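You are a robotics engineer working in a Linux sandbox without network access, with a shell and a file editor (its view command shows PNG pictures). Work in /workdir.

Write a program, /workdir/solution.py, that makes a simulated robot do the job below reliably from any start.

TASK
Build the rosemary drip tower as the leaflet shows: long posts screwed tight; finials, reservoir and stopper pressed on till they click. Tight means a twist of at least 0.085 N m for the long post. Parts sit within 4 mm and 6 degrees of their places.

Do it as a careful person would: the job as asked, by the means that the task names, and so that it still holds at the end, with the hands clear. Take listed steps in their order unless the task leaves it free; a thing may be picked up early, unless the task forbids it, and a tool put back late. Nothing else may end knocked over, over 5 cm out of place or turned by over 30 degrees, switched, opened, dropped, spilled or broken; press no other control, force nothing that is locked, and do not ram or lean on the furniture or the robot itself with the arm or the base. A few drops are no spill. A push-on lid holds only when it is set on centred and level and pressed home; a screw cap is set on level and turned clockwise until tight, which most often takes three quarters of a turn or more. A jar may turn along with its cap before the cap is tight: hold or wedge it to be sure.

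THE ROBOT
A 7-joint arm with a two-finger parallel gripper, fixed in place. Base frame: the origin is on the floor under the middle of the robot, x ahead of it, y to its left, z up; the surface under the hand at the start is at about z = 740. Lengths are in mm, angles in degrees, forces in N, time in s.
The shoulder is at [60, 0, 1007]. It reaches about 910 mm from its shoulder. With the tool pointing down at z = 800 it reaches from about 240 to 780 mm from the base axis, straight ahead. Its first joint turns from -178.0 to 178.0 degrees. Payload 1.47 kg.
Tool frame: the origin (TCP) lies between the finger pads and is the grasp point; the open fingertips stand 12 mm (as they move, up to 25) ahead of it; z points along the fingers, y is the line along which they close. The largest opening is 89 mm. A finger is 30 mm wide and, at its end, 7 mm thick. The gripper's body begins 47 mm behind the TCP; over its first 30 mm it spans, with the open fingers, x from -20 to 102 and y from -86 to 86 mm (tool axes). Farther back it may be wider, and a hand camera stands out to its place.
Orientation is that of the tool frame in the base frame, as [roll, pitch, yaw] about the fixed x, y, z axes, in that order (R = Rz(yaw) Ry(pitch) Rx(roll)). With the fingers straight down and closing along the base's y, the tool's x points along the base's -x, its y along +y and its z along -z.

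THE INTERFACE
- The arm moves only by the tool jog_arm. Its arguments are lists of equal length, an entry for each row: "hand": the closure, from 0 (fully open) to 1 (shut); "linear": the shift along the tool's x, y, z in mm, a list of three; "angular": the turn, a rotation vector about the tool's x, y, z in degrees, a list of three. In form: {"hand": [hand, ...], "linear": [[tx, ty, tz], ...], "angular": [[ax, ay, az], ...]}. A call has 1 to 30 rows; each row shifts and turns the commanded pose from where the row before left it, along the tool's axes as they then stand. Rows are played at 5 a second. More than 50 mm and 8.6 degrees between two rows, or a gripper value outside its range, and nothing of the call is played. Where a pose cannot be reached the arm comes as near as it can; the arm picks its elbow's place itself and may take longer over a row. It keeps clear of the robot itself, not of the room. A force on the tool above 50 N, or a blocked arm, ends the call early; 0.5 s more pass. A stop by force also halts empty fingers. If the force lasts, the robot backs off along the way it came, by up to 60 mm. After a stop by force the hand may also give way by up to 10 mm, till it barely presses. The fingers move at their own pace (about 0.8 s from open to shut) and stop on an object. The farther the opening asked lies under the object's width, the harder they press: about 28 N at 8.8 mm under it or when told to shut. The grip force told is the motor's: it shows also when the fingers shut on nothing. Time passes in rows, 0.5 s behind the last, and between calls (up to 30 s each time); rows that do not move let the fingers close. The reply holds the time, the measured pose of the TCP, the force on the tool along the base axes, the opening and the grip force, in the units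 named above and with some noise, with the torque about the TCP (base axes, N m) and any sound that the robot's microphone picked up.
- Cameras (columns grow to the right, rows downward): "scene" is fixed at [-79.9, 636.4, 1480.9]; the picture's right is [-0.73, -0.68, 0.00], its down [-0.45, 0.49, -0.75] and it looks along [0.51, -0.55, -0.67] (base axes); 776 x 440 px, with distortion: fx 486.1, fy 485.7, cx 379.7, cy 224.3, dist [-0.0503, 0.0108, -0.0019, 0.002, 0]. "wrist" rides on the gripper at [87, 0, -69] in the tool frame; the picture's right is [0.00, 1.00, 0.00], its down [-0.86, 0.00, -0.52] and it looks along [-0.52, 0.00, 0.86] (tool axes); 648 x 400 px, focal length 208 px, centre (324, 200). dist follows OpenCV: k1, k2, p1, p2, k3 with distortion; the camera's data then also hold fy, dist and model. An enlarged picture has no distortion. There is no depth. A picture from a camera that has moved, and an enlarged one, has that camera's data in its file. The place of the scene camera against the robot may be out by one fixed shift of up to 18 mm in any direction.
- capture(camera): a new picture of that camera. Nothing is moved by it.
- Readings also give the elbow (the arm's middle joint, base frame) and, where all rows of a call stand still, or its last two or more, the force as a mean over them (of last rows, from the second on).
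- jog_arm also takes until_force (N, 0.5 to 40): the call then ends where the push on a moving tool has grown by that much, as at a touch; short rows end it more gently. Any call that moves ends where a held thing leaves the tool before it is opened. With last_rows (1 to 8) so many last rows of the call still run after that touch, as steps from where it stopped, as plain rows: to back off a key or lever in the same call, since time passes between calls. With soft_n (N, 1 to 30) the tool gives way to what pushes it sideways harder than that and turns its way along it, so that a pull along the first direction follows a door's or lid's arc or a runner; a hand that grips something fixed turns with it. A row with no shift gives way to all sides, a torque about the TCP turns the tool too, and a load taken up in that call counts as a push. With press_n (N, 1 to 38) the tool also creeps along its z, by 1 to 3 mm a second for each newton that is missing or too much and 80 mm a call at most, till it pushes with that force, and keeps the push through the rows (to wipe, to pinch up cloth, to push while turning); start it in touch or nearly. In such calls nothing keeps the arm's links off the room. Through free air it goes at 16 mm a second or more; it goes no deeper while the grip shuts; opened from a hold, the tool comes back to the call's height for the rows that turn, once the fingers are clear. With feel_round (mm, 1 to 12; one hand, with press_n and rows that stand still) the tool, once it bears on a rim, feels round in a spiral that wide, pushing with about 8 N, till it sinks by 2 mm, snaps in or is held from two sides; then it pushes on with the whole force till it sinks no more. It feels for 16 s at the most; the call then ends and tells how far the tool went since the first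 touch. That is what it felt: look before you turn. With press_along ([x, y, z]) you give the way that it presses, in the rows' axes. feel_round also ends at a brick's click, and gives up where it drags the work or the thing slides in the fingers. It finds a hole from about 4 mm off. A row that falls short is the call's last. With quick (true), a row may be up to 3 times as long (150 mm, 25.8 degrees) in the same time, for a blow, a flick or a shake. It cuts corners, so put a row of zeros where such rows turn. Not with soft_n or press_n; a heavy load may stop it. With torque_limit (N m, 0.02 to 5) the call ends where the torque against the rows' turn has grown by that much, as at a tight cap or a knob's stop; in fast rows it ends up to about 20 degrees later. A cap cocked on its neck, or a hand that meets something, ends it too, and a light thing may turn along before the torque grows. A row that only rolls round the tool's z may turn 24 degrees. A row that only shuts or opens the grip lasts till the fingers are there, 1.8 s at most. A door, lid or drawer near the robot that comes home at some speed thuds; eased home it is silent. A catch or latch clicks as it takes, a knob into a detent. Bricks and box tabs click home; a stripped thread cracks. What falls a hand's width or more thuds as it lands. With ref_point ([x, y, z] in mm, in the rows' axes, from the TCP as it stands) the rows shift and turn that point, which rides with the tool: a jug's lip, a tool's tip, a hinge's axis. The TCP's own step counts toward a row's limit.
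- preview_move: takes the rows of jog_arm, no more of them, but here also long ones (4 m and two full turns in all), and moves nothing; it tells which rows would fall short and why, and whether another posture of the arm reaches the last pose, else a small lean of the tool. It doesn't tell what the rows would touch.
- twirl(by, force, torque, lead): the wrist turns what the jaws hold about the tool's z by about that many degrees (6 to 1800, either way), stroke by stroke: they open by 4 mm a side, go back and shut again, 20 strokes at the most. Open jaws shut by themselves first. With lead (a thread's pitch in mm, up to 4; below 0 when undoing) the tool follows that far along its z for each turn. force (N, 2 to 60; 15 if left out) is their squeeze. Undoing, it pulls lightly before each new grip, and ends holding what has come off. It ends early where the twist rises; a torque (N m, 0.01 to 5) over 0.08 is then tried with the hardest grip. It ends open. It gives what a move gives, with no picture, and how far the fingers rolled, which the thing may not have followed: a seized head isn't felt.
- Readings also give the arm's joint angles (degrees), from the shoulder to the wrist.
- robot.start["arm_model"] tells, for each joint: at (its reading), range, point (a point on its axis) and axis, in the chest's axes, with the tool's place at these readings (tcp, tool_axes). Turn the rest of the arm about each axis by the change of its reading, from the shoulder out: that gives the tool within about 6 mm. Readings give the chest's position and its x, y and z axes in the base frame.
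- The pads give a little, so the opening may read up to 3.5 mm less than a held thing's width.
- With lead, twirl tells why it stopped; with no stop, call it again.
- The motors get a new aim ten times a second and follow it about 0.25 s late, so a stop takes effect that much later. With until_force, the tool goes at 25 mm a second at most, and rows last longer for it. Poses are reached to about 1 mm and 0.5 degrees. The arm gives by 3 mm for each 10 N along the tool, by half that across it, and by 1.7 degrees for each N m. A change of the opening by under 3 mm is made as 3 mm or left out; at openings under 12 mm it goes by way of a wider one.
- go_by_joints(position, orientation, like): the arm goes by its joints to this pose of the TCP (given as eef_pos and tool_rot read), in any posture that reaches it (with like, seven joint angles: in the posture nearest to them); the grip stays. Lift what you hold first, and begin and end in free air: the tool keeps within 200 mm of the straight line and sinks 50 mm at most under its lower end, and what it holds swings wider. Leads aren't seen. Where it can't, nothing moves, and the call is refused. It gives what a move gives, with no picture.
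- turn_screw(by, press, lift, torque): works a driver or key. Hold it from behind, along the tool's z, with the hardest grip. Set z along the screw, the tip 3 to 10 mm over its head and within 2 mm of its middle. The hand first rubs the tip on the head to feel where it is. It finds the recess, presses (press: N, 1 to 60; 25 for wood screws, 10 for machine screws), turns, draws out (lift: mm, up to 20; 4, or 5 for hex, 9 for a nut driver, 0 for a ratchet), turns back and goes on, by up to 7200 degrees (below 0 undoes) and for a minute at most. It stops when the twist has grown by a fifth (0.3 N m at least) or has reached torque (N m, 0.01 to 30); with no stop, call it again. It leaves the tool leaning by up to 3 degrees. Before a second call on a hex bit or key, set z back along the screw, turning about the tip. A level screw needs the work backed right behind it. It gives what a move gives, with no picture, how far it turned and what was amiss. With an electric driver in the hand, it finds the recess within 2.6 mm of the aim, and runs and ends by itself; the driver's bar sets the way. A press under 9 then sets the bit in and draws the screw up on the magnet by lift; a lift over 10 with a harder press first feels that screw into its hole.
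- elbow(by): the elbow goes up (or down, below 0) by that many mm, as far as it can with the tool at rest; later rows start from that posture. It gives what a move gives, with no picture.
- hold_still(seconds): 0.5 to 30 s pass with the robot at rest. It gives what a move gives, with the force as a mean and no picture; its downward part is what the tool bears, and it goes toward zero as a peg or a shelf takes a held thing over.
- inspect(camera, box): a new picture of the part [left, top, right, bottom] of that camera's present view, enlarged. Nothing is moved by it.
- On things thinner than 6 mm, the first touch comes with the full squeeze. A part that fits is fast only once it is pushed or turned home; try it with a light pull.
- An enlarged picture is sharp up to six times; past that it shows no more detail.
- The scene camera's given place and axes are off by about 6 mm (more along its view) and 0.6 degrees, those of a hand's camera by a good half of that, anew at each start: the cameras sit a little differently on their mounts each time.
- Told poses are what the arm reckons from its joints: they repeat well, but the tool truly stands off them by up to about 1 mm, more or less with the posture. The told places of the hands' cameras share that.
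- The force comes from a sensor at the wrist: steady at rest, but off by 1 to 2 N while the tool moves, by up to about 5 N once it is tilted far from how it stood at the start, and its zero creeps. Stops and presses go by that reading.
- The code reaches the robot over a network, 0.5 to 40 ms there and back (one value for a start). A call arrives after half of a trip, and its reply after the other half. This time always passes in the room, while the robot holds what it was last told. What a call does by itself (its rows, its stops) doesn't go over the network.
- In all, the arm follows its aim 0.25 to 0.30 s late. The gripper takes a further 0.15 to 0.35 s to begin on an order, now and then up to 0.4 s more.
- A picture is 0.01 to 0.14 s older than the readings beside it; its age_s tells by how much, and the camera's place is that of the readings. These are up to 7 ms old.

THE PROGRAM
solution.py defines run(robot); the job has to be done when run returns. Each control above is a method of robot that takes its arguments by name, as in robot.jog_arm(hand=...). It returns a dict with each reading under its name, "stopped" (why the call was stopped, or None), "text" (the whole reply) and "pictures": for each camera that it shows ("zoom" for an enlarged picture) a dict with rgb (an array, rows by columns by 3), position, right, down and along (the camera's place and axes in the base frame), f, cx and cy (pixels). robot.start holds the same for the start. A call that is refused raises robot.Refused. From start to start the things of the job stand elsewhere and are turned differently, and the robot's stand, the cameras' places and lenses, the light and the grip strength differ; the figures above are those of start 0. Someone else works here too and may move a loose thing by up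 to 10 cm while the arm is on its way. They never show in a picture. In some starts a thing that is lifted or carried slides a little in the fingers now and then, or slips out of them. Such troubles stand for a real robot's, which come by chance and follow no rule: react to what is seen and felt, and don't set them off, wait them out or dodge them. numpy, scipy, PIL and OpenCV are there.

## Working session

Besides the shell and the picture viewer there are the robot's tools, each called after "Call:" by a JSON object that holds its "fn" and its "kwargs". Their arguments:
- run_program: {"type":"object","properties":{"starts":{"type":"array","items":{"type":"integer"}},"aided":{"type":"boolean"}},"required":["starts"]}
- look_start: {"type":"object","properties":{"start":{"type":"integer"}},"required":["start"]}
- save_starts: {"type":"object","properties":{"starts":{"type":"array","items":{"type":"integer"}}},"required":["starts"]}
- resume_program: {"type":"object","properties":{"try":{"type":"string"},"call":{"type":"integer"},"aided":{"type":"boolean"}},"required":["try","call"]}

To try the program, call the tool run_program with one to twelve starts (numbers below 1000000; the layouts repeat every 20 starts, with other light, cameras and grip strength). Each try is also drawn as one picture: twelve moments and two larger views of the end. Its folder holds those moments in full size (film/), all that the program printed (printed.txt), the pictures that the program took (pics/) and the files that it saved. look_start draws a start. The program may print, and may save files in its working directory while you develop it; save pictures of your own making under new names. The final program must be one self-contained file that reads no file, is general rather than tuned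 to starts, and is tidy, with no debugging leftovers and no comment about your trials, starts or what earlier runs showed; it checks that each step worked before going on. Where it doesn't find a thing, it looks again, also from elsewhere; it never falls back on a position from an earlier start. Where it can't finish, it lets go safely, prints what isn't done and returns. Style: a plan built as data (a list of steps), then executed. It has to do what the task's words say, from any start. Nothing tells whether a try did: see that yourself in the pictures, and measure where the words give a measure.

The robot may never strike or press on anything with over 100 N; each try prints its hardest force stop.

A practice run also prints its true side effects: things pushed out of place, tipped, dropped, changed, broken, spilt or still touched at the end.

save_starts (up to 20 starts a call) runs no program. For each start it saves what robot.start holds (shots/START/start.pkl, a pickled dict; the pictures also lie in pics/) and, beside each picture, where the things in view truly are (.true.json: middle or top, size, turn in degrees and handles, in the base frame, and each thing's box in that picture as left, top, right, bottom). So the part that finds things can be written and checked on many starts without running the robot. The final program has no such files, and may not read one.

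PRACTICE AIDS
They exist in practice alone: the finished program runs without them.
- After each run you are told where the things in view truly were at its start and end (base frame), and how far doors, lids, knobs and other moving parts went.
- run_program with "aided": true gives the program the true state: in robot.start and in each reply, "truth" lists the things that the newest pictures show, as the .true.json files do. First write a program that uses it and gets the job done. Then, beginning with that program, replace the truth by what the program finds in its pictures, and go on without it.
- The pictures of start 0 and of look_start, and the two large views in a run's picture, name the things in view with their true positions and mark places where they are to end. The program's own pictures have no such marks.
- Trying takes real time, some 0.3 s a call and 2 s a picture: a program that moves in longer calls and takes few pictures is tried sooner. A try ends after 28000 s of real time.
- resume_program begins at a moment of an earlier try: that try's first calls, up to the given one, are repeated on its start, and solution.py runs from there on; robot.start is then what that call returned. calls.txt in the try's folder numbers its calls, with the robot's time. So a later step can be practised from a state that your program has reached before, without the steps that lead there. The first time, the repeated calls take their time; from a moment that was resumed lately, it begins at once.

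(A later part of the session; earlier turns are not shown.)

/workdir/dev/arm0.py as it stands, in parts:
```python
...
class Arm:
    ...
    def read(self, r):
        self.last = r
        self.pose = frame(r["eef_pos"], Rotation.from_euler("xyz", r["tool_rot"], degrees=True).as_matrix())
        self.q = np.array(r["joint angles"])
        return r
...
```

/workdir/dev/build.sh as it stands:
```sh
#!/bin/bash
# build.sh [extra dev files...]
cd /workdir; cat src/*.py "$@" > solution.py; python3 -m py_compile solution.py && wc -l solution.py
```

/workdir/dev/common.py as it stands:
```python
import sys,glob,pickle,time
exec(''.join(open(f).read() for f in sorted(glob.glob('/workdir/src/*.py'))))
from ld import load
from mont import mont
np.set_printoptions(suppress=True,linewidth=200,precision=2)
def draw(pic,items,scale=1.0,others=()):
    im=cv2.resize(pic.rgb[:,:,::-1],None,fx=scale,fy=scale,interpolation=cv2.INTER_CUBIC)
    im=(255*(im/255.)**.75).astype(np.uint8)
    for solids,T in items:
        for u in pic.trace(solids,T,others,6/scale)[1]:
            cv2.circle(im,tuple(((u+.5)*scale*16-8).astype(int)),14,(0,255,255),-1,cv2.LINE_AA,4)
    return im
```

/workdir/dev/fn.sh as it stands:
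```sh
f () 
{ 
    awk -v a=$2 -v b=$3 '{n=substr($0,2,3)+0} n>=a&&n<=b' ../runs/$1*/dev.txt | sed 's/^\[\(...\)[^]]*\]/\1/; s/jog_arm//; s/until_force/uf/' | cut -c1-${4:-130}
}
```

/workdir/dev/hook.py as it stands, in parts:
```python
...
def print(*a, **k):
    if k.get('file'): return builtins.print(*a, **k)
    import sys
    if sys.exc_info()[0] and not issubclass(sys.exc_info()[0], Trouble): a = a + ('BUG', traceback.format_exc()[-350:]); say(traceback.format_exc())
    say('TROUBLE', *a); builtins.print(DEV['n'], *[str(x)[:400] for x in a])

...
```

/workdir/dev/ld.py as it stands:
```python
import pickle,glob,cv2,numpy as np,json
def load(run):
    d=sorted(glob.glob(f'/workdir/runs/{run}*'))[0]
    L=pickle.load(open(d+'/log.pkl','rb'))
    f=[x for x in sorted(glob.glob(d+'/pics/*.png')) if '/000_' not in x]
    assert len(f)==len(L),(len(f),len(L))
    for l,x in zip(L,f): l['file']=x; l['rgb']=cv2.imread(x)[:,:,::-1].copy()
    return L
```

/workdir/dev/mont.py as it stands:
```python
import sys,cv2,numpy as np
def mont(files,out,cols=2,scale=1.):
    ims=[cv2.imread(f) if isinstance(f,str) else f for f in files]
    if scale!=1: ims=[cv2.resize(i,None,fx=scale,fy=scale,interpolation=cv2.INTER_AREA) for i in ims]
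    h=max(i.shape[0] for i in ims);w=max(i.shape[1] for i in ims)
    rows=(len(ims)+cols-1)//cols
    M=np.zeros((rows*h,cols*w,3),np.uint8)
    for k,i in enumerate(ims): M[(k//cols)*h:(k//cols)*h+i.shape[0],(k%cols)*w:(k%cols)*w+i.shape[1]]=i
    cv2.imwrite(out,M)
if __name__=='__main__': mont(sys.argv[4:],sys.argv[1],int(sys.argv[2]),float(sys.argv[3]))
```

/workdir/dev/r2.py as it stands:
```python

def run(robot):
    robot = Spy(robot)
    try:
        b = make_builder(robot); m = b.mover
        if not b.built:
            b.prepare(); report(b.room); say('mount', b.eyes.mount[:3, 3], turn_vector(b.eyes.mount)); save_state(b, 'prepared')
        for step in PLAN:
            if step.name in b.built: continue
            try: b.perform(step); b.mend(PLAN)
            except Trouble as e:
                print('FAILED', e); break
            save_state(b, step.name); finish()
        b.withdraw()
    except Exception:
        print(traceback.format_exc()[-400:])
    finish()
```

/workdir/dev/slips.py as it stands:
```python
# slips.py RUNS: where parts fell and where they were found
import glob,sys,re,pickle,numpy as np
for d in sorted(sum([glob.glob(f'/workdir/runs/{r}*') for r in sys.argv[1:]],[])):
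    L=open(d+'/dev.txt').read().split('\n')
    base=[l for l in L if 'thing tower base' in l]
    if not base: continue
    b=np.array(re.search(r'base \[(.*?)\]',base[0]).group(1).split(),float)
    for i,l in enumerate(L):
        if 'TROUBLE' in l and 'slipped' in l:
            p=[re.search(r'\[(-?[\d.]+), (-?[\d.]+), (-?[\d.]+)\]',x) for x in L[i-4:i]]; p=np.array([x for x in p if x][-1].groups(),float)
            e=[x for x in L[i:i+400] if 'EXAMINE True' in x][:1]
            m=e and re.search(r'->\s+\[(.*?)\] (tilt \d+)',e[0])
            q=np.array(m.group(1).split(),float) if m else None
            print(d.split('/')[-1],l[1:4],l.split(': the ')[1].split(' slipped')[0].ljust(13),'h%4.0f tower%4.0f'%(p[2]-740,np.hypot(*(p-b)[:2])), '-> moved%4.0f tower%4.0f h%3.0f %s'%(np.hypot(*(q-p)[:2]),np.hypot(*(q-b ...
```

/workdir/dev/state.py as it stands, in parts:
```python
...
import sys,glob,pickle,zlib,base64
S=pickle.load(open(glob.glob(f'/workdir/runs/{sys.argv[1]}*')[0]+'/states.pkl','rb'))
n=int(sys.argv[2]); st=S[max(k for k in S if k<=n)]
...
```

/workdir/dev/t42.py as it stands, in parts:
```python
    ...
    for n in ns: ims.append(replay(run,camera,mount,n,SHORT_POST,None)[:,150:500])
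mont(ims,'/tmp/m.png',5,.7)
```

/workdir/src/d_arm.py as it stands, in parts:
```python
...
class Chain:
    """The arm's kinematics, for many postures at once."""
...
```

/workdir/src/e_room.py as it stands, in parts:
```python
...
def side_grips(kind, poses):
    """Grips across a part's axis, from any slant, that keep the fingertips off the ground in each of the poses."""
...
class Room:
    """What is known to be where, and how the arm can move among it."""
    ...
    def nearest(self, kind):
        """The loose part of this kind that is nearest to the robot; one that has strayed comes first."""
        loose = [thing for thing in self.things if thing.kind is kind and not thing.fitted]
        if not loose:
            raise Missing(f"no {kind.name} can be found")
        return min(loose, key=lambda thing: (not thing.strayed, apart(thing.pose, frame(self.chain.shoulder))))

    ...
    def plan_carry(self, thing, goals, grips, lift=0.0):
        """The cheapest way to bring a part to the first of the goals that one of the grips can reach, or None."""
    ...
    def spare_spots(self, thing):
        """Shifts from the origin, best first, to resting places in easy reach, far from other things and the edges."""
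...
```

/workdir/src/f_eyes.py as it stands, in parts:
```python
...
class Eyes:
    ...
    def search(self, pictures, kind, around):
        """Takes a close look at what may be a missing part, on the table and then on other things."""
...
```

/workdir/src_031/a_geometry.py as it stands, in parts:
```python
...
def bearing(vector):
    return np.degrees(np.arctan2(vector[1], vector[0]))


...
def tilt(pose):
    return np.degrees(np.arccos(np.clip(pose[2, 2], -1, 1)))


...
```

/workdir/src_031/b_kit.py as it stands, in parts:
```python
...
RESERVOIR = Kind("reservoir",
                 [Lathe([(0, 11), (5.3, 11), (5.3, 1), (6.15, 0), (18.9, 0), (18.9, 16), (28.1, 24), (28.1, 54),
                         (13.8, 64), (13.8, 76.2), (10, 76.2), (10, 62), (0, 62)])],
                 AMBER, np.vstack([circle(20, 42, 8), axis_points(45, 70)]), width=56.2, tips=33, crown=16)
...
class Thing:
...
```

```bash
cd /workdir/runs; grep -h "plan reservoir\|TROUBLE" 030_start48/dev.txt 027_start28/dev.txt | cut -c1-150; grep "thing reservoir\|thing tower\|thing stopper" 030_start48/dev.txt; cd ../dev; cat > t46.py <<'E'
from common import *
kinds={k.name:k for k in list(globals().values()) if isinstance(k,Kind)}
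for d in ['030_start48','027_start28','030_start50','027_start22']:
    S=pickle.load(open('/workdir/runs/'+d+'/states.pkl','rb'))
    st=[s for s in S.values() if sum(t[3] is not None for t in s['things'])==19][0]; room=Room(Chain(st['start']),st['table'])
    room.things=[Thing(kinds[k],p,f) for k,p,f,name in st['things']]
    thing=room.nearest(RESERVOIR); kind=thing.kind; spots=room.spare_spots(thing)
    print(d,thing.middle,'dir',bearing(thing.pose[:,2]),[tilt(s).round() for s in kind.stances])
    for stance in kind.stances:
        c=room.plan_carry(thing,[s@stance for s in spots[:4]],side_grips(kind,[thing.pose,stance]))
        print('  ',tilt(stance).round(),c and round(c.cost))
E
python3 t46.py
```

```text
[157  507.6    53] TROUBLE carafe: the carafe isn't where it was
[542 1129.9   110] plan reservoir None
[542 1129.9   111] plan reservoir ('cost 0.5 lean 90', array([-6.68,  0.  , 33.  ]), 'tilt 90->90')
[560 1166.1   115] plan reservoir ('cost 14.0 lean 45', array([-13.83,  -0.  ,  40.83]), 'tilt 90->0')
[582 1219.0   118] plan reservoir ('cost 0.7 lean 5', array([-0.01, -0.02, 55.9 ]), 'tilt 0->0')
[354  762.8    69] TROUBLE upper shelf: the ring shelf isn't between the fingers
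[537 1030.3   106] plan reservoir None
[537 1030.3   107] plan reservoir ('cost 0.5 lean 90', array([-6.68,  0.  , 33.  ]), 'tilt 90->90')
[555 1066.4   112] plan reservoir ('cost 14.1 lean 45', array([-13.83,  -0.  ,  40.83]), 'tilt 90->0')
[577 1112.4   115] plan reservoir ('cost 0.7 lean 5', array([-0.01, -0.02, 55.9 ]), 'tilt 0->0')
[ 44   87.8    31] thing tower base [552.6 376.2 751. ] yaw 14 tilt 0
[ 44   87.8    31] thing stopper [650.9 101.2 753.7] yaw 0 tilt 0
[ 44   87.8    31] thing reservoir [377.7 337.4 768.2] yaw 20 tilt 90
030_start48 [377.74 337.39 768.15] dir 20.12703665953559 [np.float64(0.0), np.float64(90.0), np.float64(180.0)]
   0.0 None
   90.0 0
   180.0 13
027_start28 [376.86 337.5  768.11] dir 21.576937665844532 [np.float64(0.0), np.float64(90.0), np.float64(180.0)]
   0.0 None
   90.0 1
   180.0 13
030_start50 [529.83 156.56 768.06] dir -87.51285834801394 [np.float64(0.0), np.float64(90.0), np.float64(180.0)]
   0.0 11
   90.0 0
   180.0 13
027_start22 [418.51 195.66 768.12] dir -118.10735705897984 [np.float64(0.0), np.float64(90.0), np.float64(180.0)]
   0.0 13
   90.0 0
   180.0 11
```

```bash
cd /workdir/dev; ./build.sh dev/hook.py dev/r2.py
```

```text
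2198 solution.py
```

Call:
{"fn": "run_program", "kwargs": {"starts": [70,71,72,73,74,75,76,77,78,79,80,81], "aided": false}}

```text
start 70: the program ran to its end; ended at 1290 s after 648 calls; force stops 0; side effects: none; picture: runs/034_start70/film.png
truly, at the start (base frame, mm): tower base middle [488.0, 384.0, 757.0], turned -44.0 degrees; short post middle [250.0, 568.0, 791.0], turned -30.0 degrees; short post middle [298.0, 540.0, 791.0], turned -30.0 degrees; short post middle [346.0, 513.0, 791.0], turned -30.0 degrees; ring shelf middle [672.0, 251.0, 745.0], turned 144.0 degrees; ring shelf middle [830.0, 146.0, 745.0], turned 145.0 degrees; drip dish middle [243.0, 750.0, 747.0], turned 119.0 degrees; small carafe middle [231.0, 363.0, 773.0], turned 24.0 degrees; infusion cup middle [152.0, 493.0, 770.0], turned 59.0 degrees; steel filter middle [126.0, 637.0, 766.0], turned -26.0 degrees; rosemary pod middle [299.0, 275.0, 769.0], turned -161.0 degrees; spreader lid middle [298.0, 411.0, 748.0], turned -99.0 degrees; drip valve middle [617.0, 87.0, 761.0], turned 17.0 degrees; long post middle [277.0, 614.0, 810.0], turned -30.0 degrees; finial middle [190.0, 416.0, 751.0], turned 148.0 degrees; long post middle [325.0, 587.0, 810.0], turned -30.0 degrees
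truly, at the end (base frame, mm): tower base middle [486.0, 383.0, 757.0], turned -44.0 degrees; short post middle [433.0, 396.0, 923.0], turned -117.0 degrees; ring shelf middle [486.0, 383.0, 873.0], turned -164.0 degrees; ring shelf middle [486.0, 382.0, 953.0], turned -163.0 degrees; drip dish middle [486.0, 383.0, 766.0], turned 31.0 degrees; small carafe middle [486.0, 383.0, 796.0], turned 10.0 degrees; infusion cup middle [485.0, 383.0, 874.0], turned 29.0 degrees; steel filter middle [485.0, 383.0, 888.0], turned -70.0 degrees; drip valve middle [485.0, 382.0, 968.0], turned 49.0 degrees; long post middle [501.0, 331.0, 828.0], turned -67.0 degrees; finial middle [523.0, 422.0, 969.0], turned 103.0 degrees; long post middle [434.0, 396.0, 828.0], turned -63.0 degrees; finial middle [501.0, 331.0, 969.0], turned -177.0 degrees; long post middle [524.0, 422.0, 828.0], turned -4.0 degrees; finial middle [433.0, 396.0, 969.0], turned 171.0 degrees; amber reservoir middle [485.0, 382.0, 1016.0], turned -134.0 degrees
385 upper shelf: the ring shelf slipped from the fingers

start 71: the program ran to its end; ended at 1239 s after 601 calls; force stops 0; side effects: none; picture: runs/034_start71/film.png
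truly, at the start (base frame, mm): tower base middle [353.0, 393.0, 757.0], turned -46.0 degrees; short post middle [201.0, 670.0, 791.0], turned -44.0 degrees; short post middle [241.0, 631.0, 791.0], turned -44.0 degrees; short post middle [280.0, 593.0, 791.0], turned -44.0 degrees; ring shelf middle [545.0, 319.0, 745.0], turned -53.0 degrees; ring shelf middle [654.0, 202.0, 745.0], turned -45.0 degrees; drip dish middle [112.0, 776.0, 747.0], turned -103.0 degrees; small carafe middle [62.0, 692.0, 773.0], turned -119.0 degrees; infusion cup middle [102.0, 460.0, 770.0], turned 148.0 degrees; steel filter middle [234.0, 293.0, 766.0], turned 149.0 degrees; rosemary pod middle [208.0, 484.0, 769.0], turned 129.0 degrees; spreader lid middle [397.0, 151.0, 748.0], turned 161.0 degrees; drip valve middle [560.0, 89.0, 761.0], turned -25.0 degrees; long post middle [239.0, 708.0, 810.0], turned -44.0 degrees; finial middle [77.0, 597.0, 751.0], turned -29.0 degrees; long post middle [278.0, 670.0, 810.0], turned -44.0 degrees
truly, at the end (base frame, mm): tower base middle [351.0, 392.0, 757.0], turned -47.0 degrees; short post middle [363.0, 339.0, 923.0], turned -47.0 degrees; short post middle [299.0, 408.0, 923.0], turned -122.0 degrees; short post middle [390.0, 429.0, 923.0], turned -62.0 degrees; ring shelf middle [350.0, 392.0, 873.0], turned -47.0 degrees; ring shelf middle [350.0, 392.0, 953.0], turned -47.0 degrees; drip dish middle [350.0, 392.0, 766.0], turned -13.0 degrees; small carafe middle [349.0, 393.0, 796.0], turned 135.0 degrees; infusion cup middle [349.0, 391.0, 874.0], turned 116.0 degrees; steel filter middle [349.0, 392.0, 888.0], turned 118.0 degrees; spreader lid middle [350.0, 392.0, 923.0], turned -171.0 degrees; drip valve middle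 [349.0, 392.0, 968.0], turned 16.0 degrees; long post middle [363.0, 339.0, 828.0], turned -70.0 degrees; finial middle [363.0, 339.0, 969.0], turned -61.0 degrees; long post middle [299.0, 408.0, 827.0], turned -59.0 degrees; finial middle [299.0, 408.0, 969.0], turned 74.0 degrees

start 72: the program ran to its end; ended at 1650 s after 780 calls; force stops 0; side effects: none; picture: runs/034_start72/film.png
truly, at the start (base frame, mm): tower base middle [341.0, 510.0, 757.0], turned 144.0 degrees; short post middle [164.0, 692.0, 791.0], turned -38.0 degrees; short post middle [207.0, 658.0, 791.0], turned -38.0 degrees; short post middle [251.0, 625.0, 791.0], turned -38.0 degrees; ring shelf middle [499.0, 318.0, 745.0], turned -125.0 degrees; ring shelf middle [711.0, 150.0, 745.0], turned -156.0 degrees; drip dish middle [-21.0, 683.0, 747.0], turned -18.0 degrees; small carafe middle [137.0, 609.0, 773.0], turned 84.0 degrees; infusion cup middle [20.0, 554.0, 770.0], turned 124.0 degrees; steel filter middle [194.0, 431.0, 766.0], turned -129.0 degrees; rosemary pod middle [441.0, 79.0, 769.0], turned -3.0 degrees; spreader lid middle [299.0, 285.0, 748.0], turned -3.0 degrees; drip valve middle [585.0, 220.0, 761.0], turned -38.0 degrees; long post middle [197.0, 734.0, 810.0], turned -38.0 degrees; finial middle [122.0, 766.0, 751.0], turned -116.0 degrees; long post middle [240.0, 701.0, 810.0], turned -38.0 degrees
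truly, at the end (base frame, mm): tower base middle [341.0, 510.0, 757.0], turned 144.0 degrees; short post middle [309.0, 467.0, 923.0], turned -59.0 degrees; short post middle [318.0, 560.0, 923.0], turned -29.0 degrees; ring shelf middle [340.0, 510.0, 873.0], turned -96.0 degrees; ring shelf middle [340.0, 511.0, 953.0], turned -96.0 degrees; drip dish middle [340.0, 510.0, 766.0], turned 70.0 degrees; small carafe middle [340.0, 511.0, 796.0], turned 108.0 degrees; infusion cup middle [340.0, 510.0, 874.0], turned 102.0 degrees; steel filter middle [340.0, 511.0, 888.0], turned -135.0 degrees; drip valve middle [340.0, 512.0, 968.0], turned 1.0 degrees; finial middle [394.0, 505.0, 969.0], turned -152.0 degrees; long post middle [309.0, 466.0, 828.0], turned -48.0 degrees; finial middle [309.0, 467.0, 969.0], turned -4.0 degrees; long post middle [318.0, 559.0, 828.0], turned 103.0 degrees; finial middle [318.0, 560.0, 969.0], turned -176.0 degrees; amber reservoir middle [340.0, 512.0, 1016.0], turned 43.0 degrees
53 long post 1: the long post slipped from the fingers
168 drip dish: the drip dish slipped from the fingers
435 upper shelf: the ring shelf isn't where it was
631 reservoir: the reservoir slipped from the fingers
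678 reservoir: the reservoir slipped from the fingers

start 73: the program ran to its end; ended at 1323 s after 661 calls; force stops 0; side effects: none; picture: runs/034_start73/film.png
truly, at the start (base frame, mm): tower base middle [328.0, 357.0, 757.0], turned -42.0 degrees; short post middle [215.0, 587.0, 791.0], turned -41.0 degrees; short post middle [257.0, 551.0, 791.0], turned -41.0 degrees; short post middle [298.0, 515.0, 791.0], turned -41.0 degrees; ring shelf middle [550.0, 193.0, 745.0], turned -50.0 degrees; ring shelf middle [756.0, 114.0, 745.0], turned -127.0 degrees; drip dish middle [101.0, 578.0, 747.0], turned -60.0 degrees; small carafe middle [383.0, 711.0, 773.0], turned 144.0 degrees; infusion cup middle [-11.0, 550.0, 770.0], turned -61.0 degrees; steel filter middle [99.0, 431.0, 766.0], turned -159.0 degrees; drip valve middle [524.0, 433.0, 761.0], turned -171.0 degrees; long post middle [251.0, 627.0, 810.0], turned -41.0 degrees; finial middle [166.0, 323.0, 751.0], turned 60.0 degrees; long post middle [292.0, 591.0, 810.0], turned -41.0 degrees; finial middle [239.0, 777.0, 751.0], turned -103.0 degrees; long post middle [334.0, 555.0, 810.0], turned -41.0 degrees
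truly, at the end (base frame, mm): tower base middle [325.0, 358.0, 757.0], turned -42.0 degrees; short post middle [273.0, 369.0, 923.0], turned -129.0 degrees; ring shelf middle [326.0, 358.0, 873.0], turned -42.0 degrees; ring shelf middle [325.0, 359.0, 953.0], turned -42.0 degrees; drip dish middle [325.0, 359.0, 766.0], turned 19.0 degrees; small carafe middle [325.0, 360.0, 796.0], turned 45.0 degrees; infusion cup middle [327.0, 358.0, 874.0], turned -48.0 degrees; drip valve middle [324.0, 360.0, 968.0], turned -169.0 degrees; finial middle [361.0, 398.0, 969.0], turned 47.0 degrees; long post middle [273.0, 369.0, 827.0], turned -68.0 degrees; finial middle [342.0, 307.0, 969.0], turned -128.0 degrees; long post middle [362.0, 398.0, 828.0], turned -76.0 degrees; finial middle [273.0, 369.0, 969.0], turned -71.0 degrees; amber reservoir middle [324.0, 360.0, 1016.0], turned 93.0 degrees; stopper middle [324.0, 360.0, 1056.0], turned 75.0 degrees
138 carafe: the carafe slipped from the fingers
167 carafe: the carafe had to be put down where it was

start 74: the program ran to its end; ended at 1223 s after 616 calls; force stops 0; side effects: none; picture: runs/034_start74/film.png
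truly, at the start (base frame, mm): tower base middle [340.0, 441.0, 757.0], turned -57.0 degrees; short post middle [190.0, 660.0, 791.0], turned -41.0 degrees; short post middle [231.0, 624.0, 791.0], turned -41.0 degrees; short post middle [273.0, 588.0, 791.0], turned -41.0 degrees; ring shelf middle [540.0, 377.0, 745.0], turned -42.0 degrees; ring shelf middle [712.0, 230.0, 745.0], turned 100.0 degrees; drip dish middle [-46.0, 567.0, 747.0], turned -3.0 degrees; small carafe middle [35.0, 478.0, 773.0], turned -37.0 degrees; infusion cup middle [30.0, 723.0, 770.0], turned -120.0 degrees; steel filter middle [140.0, 532.0, 766.0], turned -141.0 degrees; rosemary pod middle [276.0, 217.0, 769.0], turned -56.0 degrees; spreader lid middle [390.0, 234.0, 748.0], turned 34.0 degrees; drip valve middle [479.0, 97.0, 761.0], turned 175.0 degrees; long post middle [225.0, 701.0, 810.0], turned -41.0 degrees; finial middle [334.0, 750.0, 751.0], turned -92.0 degrees; long post middle [267.0, 665.0, 810.0], turned -41.0 degrees
truly, at the end (base frame, mm): tower base middle [338.0, 442.0, 757.0], turned -57.0 degrees; short post middle [341.0, 389.0, 923.0], turned -53.0 degrees; short post middle [290.0, 467.0, 923.0], turned 7.0 degrees; short post middle [383.0, 472.0, 923.0], turned -83.0 degrees; ring shelf middle [338.0, 443.0, 873.0], turned -56.0 degrees; ring shelf middle [338.0, 443.0, 953.0], turned -177.0 degrees; drip dish middle [339.0, 443.0, 766.0], turned 0.0 degrees; small carafe middle [338.0, 442.0, 796.0], turned -94.0 degrees; infusion cup middle [337.0, 443.0, 874.0], turned -151.0 degrees; steel filter middle [337.0, 444.0, 888.0], turned -153.0 degrees; drip valve middle [337.0, 444.0, 968.0], turned -136.0 degrees; long post middle [341.0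, 388.0, 828.0], turned -60.0 degrees; finial middle [341.0, 389.0, 969.0], turned -89.0 degrees; long post middle [290.0, 466.0, 828.0], turned -61.0 degrees; finial middle [383.0, 472.0, 969.0], turned 26.0 degrees; long post middle [383.0, 472.0, 827.0], turned -67.0 degrees
263 spreader lid: the spreader lid isn't where it was

start 75: the program ran to its end; ended at 1175 s after 581 calls; force stops 0; side effects: none; picture: runs/034_start75/film.png
truly, at the start (base frame, mm): tower base middle [417.0, 379.0, 757.0], turned -35.0 degrees; short post middle [227.0, 640.0, 791.0], turned -72.0 degrees; short post middle [245.0, 588.0, 791.0], turned -72.0 degrees; short post middle [262.0, 536.0, 791.0], turned -72.0 degrees; ring shelf middle [573.0, 272.0, 745.0], turned -135.0 degrees; ring shelf middle [859.0, 208.0, 745.0], turned 60.0 degrees; drip dish middle [226.0, 410.0, 747.0], turned 161.0 degrees; small carafe middle [155.0, 516.0, 773.0], turned -26.0 degrees; infusion cup middle [297.0, 256.0, 770.0], turned 9.0 degrees; steel filter middle [194.0, 309.0, 766.0], turned 175.0 degrees; rosemary pod middle [334.0, 178.0, 769.0], turned 91.0 degrees; spreader lid middle [498.0, 16.0, 748.0], turned 100.0 degrees; drip valve middle [668.0, 139.0, 761.0], turned -145.0 degrees; long post middle [278.0, 657.0, 810.0], turned -72.0 degrees; finial middle [-5.0, 522.0, 751.0], turned 32.0 degrees; long post middle [296.0, 605.0, 810.0], turned -72.0 degrees
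truly, at the end (base frame, mm): tower base middle [418.0, 379.0, 757.0], turned -35.0 degrees; short post middle [441.0, 330.0, 923.0], turned -61.0 degrees; short post middle [364.0, 383.0, 923.0], turned -121.0 degrees; short post middle [449.0, 423.0, 923.0], turned -106.0 degrees; ring shelf middle [418.0, 378.0, 873.0], turned -155.0 degrees; ring shelf middle [419.0, 378.0, 953.0], turned -154.0 degrees; drip dish middle [419.0, 379.0, 766.0], turned 141.0 degrees; small carafe middle [419.0, 378.0, 796.0], turned -46.0 degrees; infusion cup middle [418.0, 379.0, 874.0], turned 35.0 degrees; steel filter middle [419.0, 379.0, 888.0], turned 154.0 degrees; drip valve middle [420.0, 379.0, 968.0], turned -120.0 degrees; long post middle [441.0, 330.0, 828.0], turned -97.0 degrees; finial middle [364.0, 383.0, 969.0], turned 43.0 degrees; long post middle [364.0, 383.0, 828.0], turned -83.0 degrees; finial middle [441.0, 330.0, 969.0], turned 70.0 degrees; long post middle [448.0, 423.0, 828.0], turned -88.0 degrees

start 76: the program ran to its end; ended at 1529 s after 748 calls; force stops 0; side effects: none; picture: runs/034_start76/film.png
truly, at the start (base frame, mm): tower base middle [470.0, 498.0, 757.0], turned 134.0 degrees; short post middle [252.0, 667.0, 791.0], turned -27.0 degrees; short post middle [301.0, 642.0, 791.0], turned -27.0 degrees; short post middle [350.0, 617.0, 791.0], turned -27.0 degrees; ring shelf middle [657.0, 287.0, 745.0], turned -171.0 degrees; ring shelf middle [902.0, 172.0, 745.0], turned 110.0 degrees; drip dish middle [154.0, 614.0, 747.0], turned -71.0 degrees; small carafe middle [260.0, 534.0, 773.0], turned -83.0 degrees; infusion cup middle [168.0, 492.0, 770.0], turned 125.0 degrees; steel filter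 middle [45.0, 640.0, 766.0], turned -157.0 degrees; rosemary pod middle [574.0, 132.0, 769.0], turned -133.0 degrees; spreader lid middle [496.0, 180.0, 748.0], turned 36.0 degrees; drip valve middle [656.0, 72.0, 761.0], turned -55.0 degrees; long post middle [277.0, 715.0, 810.0], turned -27.0 degrees; finial middle [304.0, 327.0, 751.0], turned -19.0 degrees; long post middle [326.0, 690.0, 810.0], turned -27.0 degrees
truly, at the end (base frame, mm): tower base middle [470.0, 499.0, 757.0], turned 134.0 degrees; short post middle [431.0, 461.0, 923.0], turned -89.0 degrees; short post middle [456.0, 551.0, 923.0], turned -43.0 degrees; ring shelf middle [470.0, 499.0, 873.0], turned -106.0 degrees; ring shelf middle [470.0, 500.0, 953.0], turned 134.0 degrees; drip dish middle [470.0, 499.0, 766.0], turned -162.0 degrees; small carafe middle [471.0, 500.0, 796.0], turned -173.0 degrees; infusion cup middle [470.0, 500.0, 874.0], turned 94.0 degrees; steel filter middle [470.0, 500.0, 888.0], turned 170.0 degrees; drip valve middle [470.0, 501.0, 968.0], turned -11.0 degrees; finial middle [431.0, 461.0, 969.0], turned -166.0 degrees; long post middle [431.0, 461.0, 828.0], turned -64.0 degrees; finial middle [456.0, 551.0, 969.0], turned 173.0 degrees; long post middle [456.0, 551.0, 828.0], turned -50.0 degrees; finial middle [522.0, 485.0, 969.0], turned -56.0 degrees; amber reservoir middle [470.0, 501.0, 1016.0], turned 22.0 degrees
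233 steel filter: the steel filter isn't where it was
459 finial 2: the finial slipped from the fingers
632 reservoir: the reservoir slipped from the fingers

start 77: the program ran to its end; ended at 1191 s after 586 calls; force stops 0; side effects: none; picture: runs/034_start77/film.png
truly, at the start (base frame, mm): tower base middle [324.0, 422.0, 757.0], turned 140.0 degrees; short post middle [182.0, 636.0, 791.0], turned -44.0 degrees; short post middle [221.0, 597.0, 791.0], turned -44.0 degrees; short post middle [260.0, 559.0, 791.0], turned -44.0 degrees; ring shelf middle [533.0, 350.0, 745.0], turned -40.0 degrees; ring shelf middle [696.0, 28.0, 745.0], turned -167.0 degrees; drip dish middle [84.0, 457.0, 747.0], turned -84.0 degrees; small carafe middle [167.0, 735.0, 773.0], turned -29.0 degrees; infusion cup middle [154.0, 541.0, 770.0], turned 41.0 degrees; steel filter middle [207.0, 338.0, 766.0], turned -95.0 degrees; rosemary pod middle [505.0, 106.0, 769.0], turned 64.0 degrees; spreader lid middle [308.0, 234.0, 748.0], turned 73.0 degrees; drip valve middle [744.0, 292.0, 761.0], turned -121.0 degrees; long post middle [219.0, 674.0, 810.0], turned -44.0 degrees; finial middle [98.0, 584.0, 751.0], turned 100.0 degrees; long post middle [259.0, 636.0, 810.0], turned -44.0 degrees
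truly, at the end (base frame, mm): tower base middle [323.0, 421.0, 757.0], turned 139.0 degrees; short post middle [288.0, 380.0, 923.0], turned -47.0 degrees; short post middle [305.0, 472.0, 923.0], turned -25.0 degrees; ring shelf middle [323.0, 421.0, 873.0], turned 19.0 degrees; ring shelf middle [323.0, 421.0, 953.0], turned -100.0 degrees; drip dish middle [323.0, 420.0, 766.0], turned 176.0 degrees; small carafe middle [323.0, 420.0, 796.0], turned -55.0 degrees; infusion cup middle [323.0, 421.0, 874.0], turned 32.0 degrees; steel filter middle [323.0, 421.0, 888.0], turned -120.0 degrees; drip valve middle [323.0, 421.0, 968.0], turned -87.0 degrees; finial middle [305.0, 472.0, 969.0], turned 74.0 degrees; long post middle [288.0, 380.0, 828.0], turned -62.0 degrees; finial middle [288.0, 380.0, 969.0], turned 170.0 degrees; long post middle [305.0, 472.0, 828.0], turned 19.0 degrees; finial middle [376.0, 411.0, 969.0], turned 69.0 degrees; amber reservoir middle [323.0, 421.0, 1016.0], turned 76.0 degrees
53 long post 1: the long post slipped from the fingers

start 78: the program ran to its end; ended at 1322 s after 658 calls; force stops 0; side effects: none; picture: runs/034_start78/film.png
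truly, at the start (base frame, mm): tower base middle [313.0, 267.0, 757.0], turned -38.0 degrees; short post middle [223.0, 599.0, 791.0], turned -44.0 degrees; short post middle [262.0, 560.0, 791.0], turned -44.0 degrees; short post middle [301.0, 522.0, 791.0], turned -44.0 degrees; ring shelf middle [648.0, 291.0, 745.0], turned 53.0 degrees; ring shelf middle [793.0, 30.0, 745.0], turned 158.0 degrees; drip dish middle [164.0, 545.0, 747.0], turned 129.0 degrees; small carafe middle [27.0, 570.0, 773.0], turned 58.0 degrees; infusion cup middle [279.0, 432.0, 770.0], turned 139.0 degrees; steel filter middle [461.0, 312.0, 766.0], turned -45.0 degrees; rosemary pod middle [467.0, 98.0, 769.0], turned 53.0 degrees; spreader lid middle [398.0, 381.0, 748.0], turned 111.0 degrees; drip valve middle [435.0, 172.0, 761.0], turned -25.0 degrees; long post middle [260.0, 638.0, 810.0], turned -44.0 degrees; finial middle [436.0, 518.0, 751.0], turned 70.0 degrees; long post middle [300.0, 599.0, 810.0], turned -44.0 degrees
truly, at the end (base frame, mm): tower base middle [313.0, 266.0, 757.0], turned -39.0 degrees; short post middle [333.0, 216.0, 923.0], turned -40.0 degrees; ring shelf middle [314.0, 266.0, 873.0], turned 81.0 degrees; ring shelf middle [314.0, 266.0, 953.0], turned -159.0 degrees; drip valve middle [315.0, 266.0, 968.0], turned -5.0 degrees; long post middle [333.0, 216.0, 828.0], turned -76.0 degrees; finial middle [260.0, 275.0, 969.0], turned 76.0 degrees; finial middle [333.0, 216.0, 969.0], turned 31.0 degrees; finial middle [348.0, 308.0, 969.0], turned -31.0 degrees; amber reservoir middle [315.0, 266.0, 1016.0], turned -10.0 degrees; stopper middle [315.0, 266.0, 1056.0], turned -95.0 degrees
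121 carafe: the carafe isn't where it was
421 finial 3: the finial slipped from the fingers
464 finial 3: the finial isn't where it was

start 79: the program ran to its end; ended at 1277 s after 606 calls; force stops 0; side effects: none; picture: runs/034_start79/film.png
truly, at the start (base frame, mm): tower base middle [443.0, 442.0, 757.0], turned -42.0 degrees; short post middle [320.0, 671.0, 791.0], turned -52.0 degrees; short post middle [354.0, 628.0, 791.0], turned -52.0 degrees; short post middle [388.0, 584.0, 791.0], turned -52.0 degrees; ring shelf middle [645.0, 373.0, 745.0], turned -49.0 degrees; ring shelf middle [825.0, 180.0, 745.0], turned -111.0 degrees; drip dish middle [88.0, 645.0, 747.0], turned 100.0 degrees; small carafe middle [306.0, 803.0, 773.0], turned 88.0 degrees; infusion cup middle [263.0, 420.0, 770.0], turned 140.0 degrees; steel filter middle [256.0, 597.0, 766.0], turned -38.0 degrees; rosemary pod middle [687.0, 64.0, 769.0], turned 168.0 degrees; spreader lid middle [554.0, 247.0, 748.0], turned 48.0 degrees; drip valve middle [557.0, 144.0, 761.0], turned -49.0 degrees; long post middle [363.0, 704.0, 810.0], turned -52.0 degrees; finial middle [214.0, 455.0, 751.0], turned 18.0 degrees; long post middle [396.0, 661.0, 810.0], turned -52.0 degrees
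truly, at the end (base frame, mm): tower base middle [443.0, 441.0, 757.0], turned -42.0 degrees; short post middle [459.0, 389.0, 923.0], turned -35.0 degrees; short post middle [390.0, 452.0, 923.0], turned -124.0 degrees; short post middle [479.0, 480.0, 923.0], turned -79.0 degrees; ring shelf middle [443.0, 440.0, 873.0], turned -43.0 degrees; ring shelf middle [443.0, 440.0, 953.0], turned -43.0 degrees; drip dish middle [443.0, 440.0, 766.0], turned 58.0 degrees; small carafe middle [444.0, 441.0, 796.0], turned -105.0 degrees; infusion cup middle [442.0, 439.0, 874.0], turned 126.0 degrees; steel filter middle [442.0, 439.0, 888.0], turned -66.0 degrees; drip valve middle [443.0, 439.0, 968.0], turned -18.0 degrees; long post middle [459.0, 389.0, 828.0], turned -56.0 degrees; finial middle [459.0, 389.0, 969.0], turned -25.0 degrees; long post middle [390.0, 452.0, 827.0], turned -77.0 degrees; finial middle [390.0, 452.0, 969.0], turned -36.0 degrees; long post middle [479.0, 481.0, 827.0], turned -80.0 degrees

start 80: the program ran to its end; ended at 1137 s after 559 calls; force stops 0; side effects: none; picture: runs/034_start80/film.png
truly, at the start (base frame, mm): tower base middle [478.0, 42.0, 757.0], turned -88.0 degrees; short post middle [494.0, 400.0, 791.0], turned -87.0 degrees; short post middle [497.0, 345.0, 791.0], turned -87.0 degrees; short post middle [500.0, 291.0, 791.0], turned -87.0 degrees; ring shelf middle [559.0, -161.0, 745.0], turned -22.0 degrees; ring shelf middle [631.0, -360.0, 745.0], turned 144.0 degrees; drip dish middle [368.0, 205.0, 747.0], turned -61.0 degrees; small carafe middle [719.0, 346.0, 773.0], turned 22.0 degrees; infusion cup middle [344.0, 444.0, 770.0], turned -35.0 degrees; steel filter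 middle [308.0, 108.0, 766.0], turned -40.0 degrees; rosemary pod middle [489.0, 220.0, 769.0], turned 42.0 degrees; spreader lid middle [332.0, -50.0, 748.0], turned -42.0 degrees; drip valve middle [437.0, -354.0, 761.0], turned -74.0 degrees; long post middle [548.0, 403.0, 810.0], turned -87.0 degrees; finial middle [657.0, 386.0, 751.0], turned 86.0 degrees; long post middle [551.0, 348.0, 810.0], turned -87.0 degrees
truly, at the end (base frame, mm): tower base middle [477.0, 41.0, 757.0], turned -88.0 degrees; short post middle [531.0, 42.0, 923.0], turned -131.0 degrees; short post middle [451.0, -7.0, 923.0], turned -101.0 degrees; short post middle [448.0, 87.0, 923.0], turned -161.0 degrees; ring shelf middle [477.0, 41.0, 873.0], turned 31.0 degrees; ring shelf middle [476.0, 40.0, 953.0], turned 151.0 degrees; drip dish middle [476.0, 41.0, 766.0], turned -90.0 degrees; small carafe middle [477.0, 41.0, 796.0], turned 53.0 degrees; infusion cup middle [478.0, 41.0, 874.0], turned -94.0 degrees; steel filter middle [478.0, 41.0, 888.0], turned -69.0 degrees; spreader lid middle [478.0, 41.0, 923.0], turned -26.0 degrees; drip valve middle [475.0, 39.0, 968.0], turned -28.0 degrees; long post middle [531.0, 42.0, 828.0], turned -126.0 degrees; finial middle [530.0, 42.0, 969.0], turned 72.0 degrees; long post middle [451.0, -6.0, 828.0], turned -124.0 degrees; finial middle [451.0, -7.0, 969.0], turned -92.0 degrees
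148 lower shelf: the ring shelf isn't where it was

start 81: the program ran to its end; ended at 1573 s after 819 calls; force stops 0; side effects: none; picture: runs/034_start81/film.png
truly, at the start (base frame, mm): tower base middle [447.0, 407.0, 757.0], turned -33.0 degrees; short post middle [278.0, 596.0, 791.0], turned -16.0 degrees; short post middle [331.0, 582.0, 791.0], turned -16.0 degrees; short post middle [384.0, 567.0, 791.0], turned -16.0 degrees; ring shelf middle [583.0, 264.0, 745.0], turned -36.0 degrees; ring shelf middle [847.0, 222.0, 745.0], turned -127.0 degrees; drip dish middle [182.0, 461.0, 747.0], turned -46.0 degrees; small carafe middle [290.0, 471.0, 773.0], turned -5.0 degrees; infusion cup middle [314.0, 260.0, 770.0], turned 136.0 degrees; steel filter middle [283.0, 341.0, 766.0], turned -134.0 degrees; rosemary pod middle [580.0, 3.0, 769.0], turned -144.0 degrees; spreader lid middle [697.0, 162.0, 748.0], turned 80.0 degrees; drip valve middle [558.0, 90.0, 761.0], turned 32.0 degrees; long post middle [292.0, 648.0, 810.0], turned -16.0 degrees; finial middle [631.0, 385.0, 751.0], turned -73.0 degrees; long post middle [345.0, 634.0, 810.0], turned -16.0 degrees
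truly, at the end (base frame, mm): tower base middle [448.0, 404.0, 757.0], turned -34.0 degrees; short post middle [394.0, 407.0, 923.0], turned -48.0 degrees; ring shelf middle [447.0, 404.0, 873.0], turned -34.0 degrees; ring shelf middle [448.0, 403.0, 953.0], turned -153.0 degrees; drip dish middle [448.0, 403.0, 766.0], turned -64.0 degrees; small carafe middle [448.0, 403.0, 796.0], turned 52.0 degrees; infusion cup middle [447.0, 403.0, 874.0], turned 141.0 degrees; steel filter middle [448.0, 403.0, 888.0], turned 7.0 degrees; drip valve middle [448.0, 402.0, 968.0], turned 139.0 degrees; finial middle [472.0, 356.0, 969.0], turned -63.0 degrees; long post middle [394.0, 407.0, 828.0], turned -1.0 degrees; finial middle [394.0, 407.0, 969.0], turned 31.0 degrees; long post middle [472.0, 356.0, 828.0], turned -29.0 degrees; finial middle [478.0, 449.0, 969.0], turned 159.0 degrees; amber reservoir middle [448.0, 402.0, 1016.0], turned 152.0 degrees; stopper middle [448.0, 402.0, 1056.0], turned -29.0 degrees
106 long post 3: the long post slipped from the fingers
359 steel filter: the steel filter slipped from the fingers
654 drip valve: the drip valve slipped from the fingers
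702 reservoir: the reservoir slipped from the fingers
```

```bash
cd /workdir/dev; ./build.sh; cd ../runs; for d in 034_*; do echo $d states $(grep -c "=== STATE" $d/dev.txt) last: $(grep "=== STATE" $d/dev.txt | tail -1 | sed 's/.*STATE//') snaps $(grep -c "'heard': 'snap'" $d/dev.txt) tight $(grep twirl $d/dev.txt | grep -c twist) $(grep -c BUG $d/dev.txt); done; ls 034_start70/film; python3 - <<'E'
import cv2,glob,numpy as np
print(cv2.imread('034_start70/film.png').shape)
E
```

```text
2050 solution.py
034_start70 states 21 last: stopper snaps 5 tight 3 0
034_start71 states 21 last: stopper snaps 5 tight 3 0
034_start72 states 21 last: stopper snaps 5 tight 3 0
034_start73 states 21 last: stopper snaps 5 tight 3 0
034_start74 states 21 last: stopper snaps 5 tight 3 0
034_start75 states 21 last: stopper snaps 5 tight 3 0
034_start76 states 21 last: stopper snaps 5 tight 3 0
034_start77 states 21 last: stopper snaps 5 tight 3 0
034_start78 states 21 last: stopper snaps 5 tight 3 0
034_start79 states 21 last: stopper snaps 5 tight 3 0
034_start80 states 21 last: stopper snaps 5 tight 3 0
034_start81 states 21 last: stopper snaps 5 tight 3 0
00_0s.png
01_23s.png
02_55s.png
03_105s.png
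04_143s.png
05_248s.png
06_452s.png
07_563s.png
08_695s.png
09_856s.png
10_1055s.png
11_1290s.png
(1000, 1280, 3)
```

```bash
cd /workdir/runs; cat > ../dev/ends.py <<'E'
# ends.py RUNPREFIX: the last film frame of each try, cropped
import cv2,glob,sys,numpy as np
sys.path.insert(0,'/workdir/dev')
from mont import mont
ims=[]
for d in sorted(glob.glob(f'/workdir/runs/{sys.argv[1]}*')):
    im=cv2.imread(sorted(glob.glob(d+'/film/*.png'))[-1])[20:380,90:490].copy()
    cv2.putText(im,d.split('start')[1],(5,25),0,.8,(0,255,255),2); ims.append(im)
mont(ims,'/tmp/m.png',4,.85)
E
python3 ../dev/ends.py 034; cd ../dev; . fn.sh; f 034_start73 132 168 150 | grep -v "  fit " | head -50
```

```text
133    1  [381.5, 710.4, 845.9] F [-0.5, 0.3, 0.0] w 50.0   
134    5 {'uf': 8} [381.5, 710.5, 824.6] F [-0.2, 0.4, 0.0] w 50.0   
135    1  [381.7, 710.5, 824.9] F [-0.2, 0.2, 2.1] w 36.7   
136    3  [381.8, 709.8, 860.5] F [-0.3, 0.5, -1.1] w 36.7   
137   go_by_joints 0  [381.8, 709.8, 908.8] F [-0.8, 0.5, -0.8] w 36.7   [66 51  0 61 -4 44  8]
138   go_by_joints 0  [395.4, 531.9, 986.5] F [0.6, -0.7, 3.1] w 0.0 the held thing left the tool; the commanded pose is now the measured one {'heard'
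138 TROUBLE carafe: the carafe slipped from the fingers
139   hold_still 0 {'seconds': 1} [397.4, 532.7, 987.6] F [-0.5, 0.5, -0.1] w 0.0   
140    2 {'uf': 25} [397.1, 532.3, 1008.1] F [-0.4, 0.2, -0.1] w 0.0   
141   go_by_joints 0  [302.9, 381.4, 1050.4] F [-0.6, 0.6, 0.0] w 0.0   [ 54  -4   7 107  -8  79 -70]
142    1  [303.1, 381.3, 1050.1] F [-0.3, 0.3, 0.1] w 88.7   
144   go_by_joints 0  [353.5, 343.7, 1049.7] F [-0.2, 0.3, 0.0] w 88.7   [ 41  -3   4 107   9  80  70]
146   go_by_joints 0  [363.0, 479.3, 1060.6] F [-0.8, 0.4, 0.0] w 88.7   [ 55   5   3 100   0  60   0]
148   go_by_joints 0  [347.5, 550.2, 1063.2] F [-0.2, 0.2, 0.1] w 88.7   [ 65  31   2  59 -10  89 -96]
150   go_by_joints 0  [434.7, 495.6, 1063.3] F [-0.3, 0.7, -0.3] w 88.7   [50 31 -2 59 10 89 96]
151 SEARCH carafe [398. 535. 935.] 3
152   go_by_joints 0  [518.2, 499.0, 904.1] F [-0.2, 0.4, 0.0] w 88.7   [ 49  50   3  54 -11  78 -75]
154   go_by_joints 0  [503.1, 512.9, 903.7] F [-0.2, 0.2, 0.1] w 88.7   [47 50 -1 53 10 79 76]
155 EXAMINE True 0.95 carafe [512. 507. 765.] tilt 90 dir 45 ->  [512. 507. 765.] tilt 90 dir 45 
155 plan carafe None
155 plan carafe ('cost 2.1 lean 105', array([-11.51,  -0.  ,  36.1 ]), 'tilt 90->90')
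156    1  [503.0, 513.1, 904.1] F [-0.1, 0.2, 0.0] w 64.1   
157    30 {'uf': 10.0} [520.6, 512.3, 860.8] F [0.1, 0.4, -0.2] w 64.1   
158    17 {'uf': 10.0} [513.4, 509.3, 841.7] F [-0.4, 0.0, 0.1] w 64.1   
160    1  [513.6, 509.7, 826.6] F [-0.4, 0.6, -0.1] w 64.1   
161    11 {'uf': 8} [513.3, 509.4, 776.3] F [-0.7, 0.3, 0.0] w 64.1   
162    1  [513.3, 509.2, 776.3] F [-0.7, 0.6, 0.2] w 49.1   
163    5  [513.7, 509.7, 842.3] F [-0.6, 0.6, -0.5] w 49.7   
164 LOAD [ 11.2   0.  -25.7   0.  -19.2   0.2]
165    21 {'uf': 6.0} [513.3, 509.9, 840.3] F [-0.3, 0.6, -0.1] w 0.0 stopped in row 1: the held thing left the tool; the commanded pose is now t  
166    1  [513.3, 509.8, 840.1] F [-0.3, 0.6, -0.3] w 57.6   
167    5  [513.1, 510.0, 900.5] F [-0.2, 0.1, 0.0] w 57.6   
167 TROUBLE carafe: the carafe had to be put down where it was
168   hold_still 0 {'seconds': 1} [513.1, 510.0, 900.2] F [-0.3, 0.1, 0.1] w 57.6   
```

View /tmp/m.png

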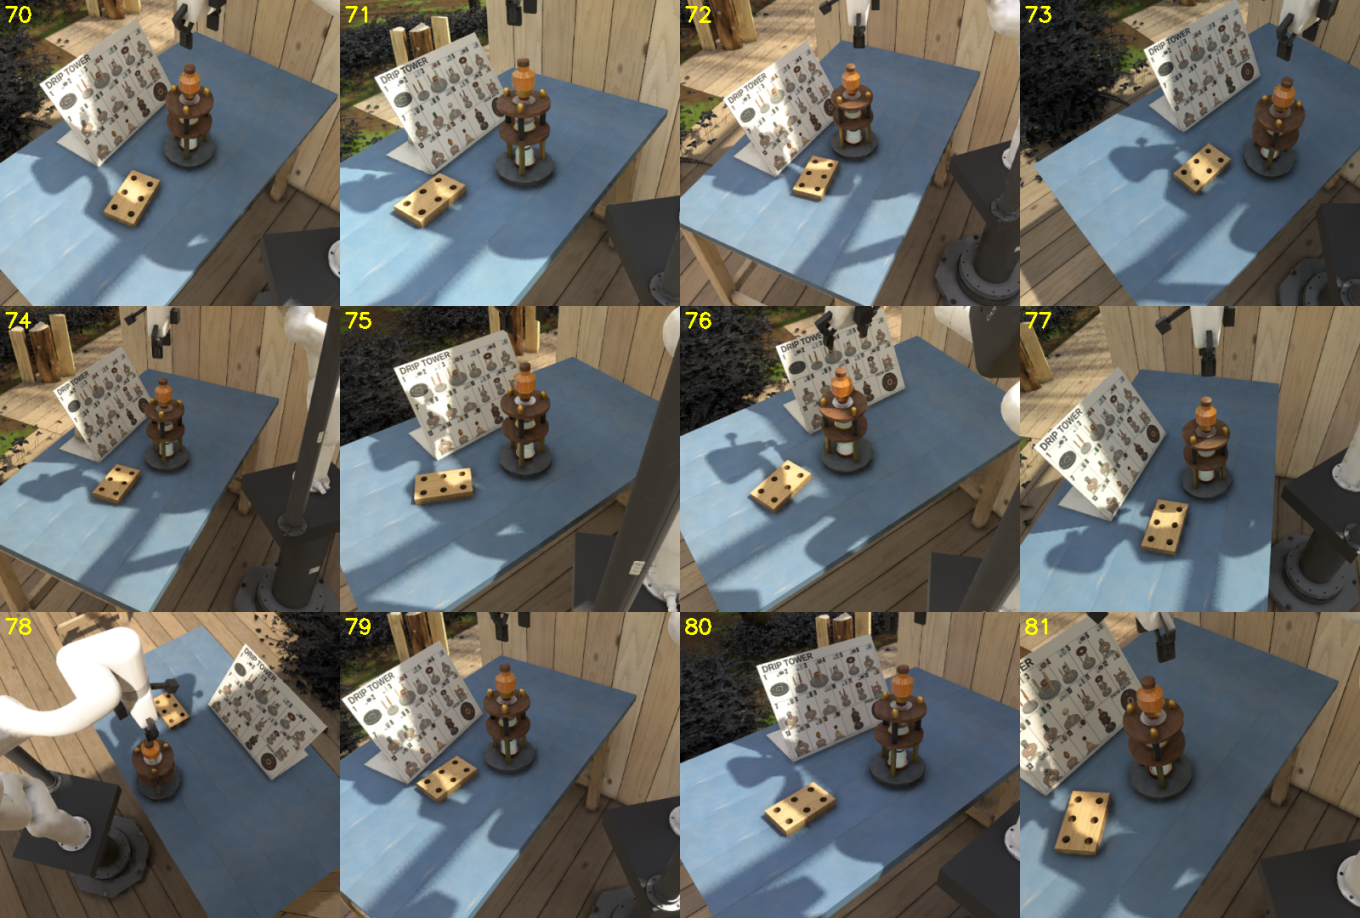

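```bash
cd /workdir/runs; python3 - <<'E'
import glob,re,numpy as np,sys
sys.path.insert(0,'/workdir/dev')
import cv2
from ld import load
from mont import mont
ims=[]
for d in sorted(glob.glob('034_*')):
    L=open(d+'/dev.txt').read().split('\n'); log=None; last=-9
    for i,l in enumerate(L):
        if 'LOAD' in l:
            v=np.array(re.search(r'LOAD \[(.*?)\]',l).group(1).split(),float); n=int(l[1:4])
            if (np.abs(v[:3]).max()>3.5 or np.abs(v[3:]).max()>4) and n>last+4:
                last=n
                k=[x for x in L[:i] if ' plan ' in x][-1].split('plan ')[1].split('(')[0]
                s=[x.split()[-1] for x in L[i:i+90] if re.search(r'\] short ',x)][:3]
                print(d[4:],n,k,v,s)
                if np.abs(v).max()>7:
                    import pickle
                    log=pickle.load(open(d+'/log.pkl','rb')); f=[x for x in sorted(glob.glob(d+'/pics/*.png')) if '/000_' not in x]
                    j=[e['n'] for e in log].index(n); ims.append(cv2.imread(f[j]))
mont(ims,'/tmp/m.png',4,.5)
E
python3 ../dev/slips.py 034
```

```text
start73 164 carafe  [ 11.2   0.  -25.7   0.  -19.2   0.2] ['-0.7', '-0.6', '-0.4']
start74 117 drip dish  [ 1.1  0.9  4.7 -0.1  0.5  0.2] ['1.6', '0.8', '5.7']
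start74 205 infusion cup  [-2.2  0.3  4.5 -0.1 -0.6 -0.1] ['-0.2', '-0.2', '0.2']
start74 532 reservoir  [-0.7  0.4 -3.1 -0.1 -4.3 -0.2] ['19.9', '0.9', '1.4']
start77 151 carafe  [-0.2 -0.2  5.3  0.   0.4  0. ] ['-0.8', '-0.9', '-0.2']
start81 109 long post  [ 2.4 -0.9 -8.2  0.2 -0.1  0.1] ['19.2', '3.6', '-0.5']
034_start70 385 ring shelf    h 250 tower  46 -> moved  40 tower  10 h226 tilt 12
034_start72  53 long post     h 180 tower 167 -> moved   1 tower 166 h 71 tilt 0
034_start72 168 drip dish     h  63 tower 401 -> moved   1 tower 401 h  8 tilt 0
034_start72 631 reservoir     h 124 tower 293 -> moved 119 tower 412 h 38 tilt 180
034_start72 678 reservoir     h 108 tower 281 -> moved  25 tower 272 h 28 tilt 90
034_start73 138 carafe        h 246 tower 187 -> moved 119 tower 238 h 25 tilt 90
034_start76 459 finial        h 270 tower  79 -> moved  57 tower 118 h  9 tilt 90
034_start76 632 reservoir     h 108 tower 206 -> moved  24 tower 211 h 28 tilt 90
034_start77  53 long post     h 185 tower 178 -> moved   0 tower 177 h 71 tilt 0
034_start78 421 finial        h  75 tower 404 -> moved  21 tower 406 h  9 tilt 90
034_start81 106 long post     h 188 tower 218 -> moved 218 tower   4 h156 tilt 16
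034_start81 359 steel filter  h 101 tower 177 -> moved  41 tower 153 h 23 tilt 84
034_start81 654 drip valve    h  94 tower 335 -> moved   0 tower 335 h 21 tilt 0
034_start81 702 reservoir     h 117 tower 367 -> moved  93 tower 457 h 28 tilt 90
```

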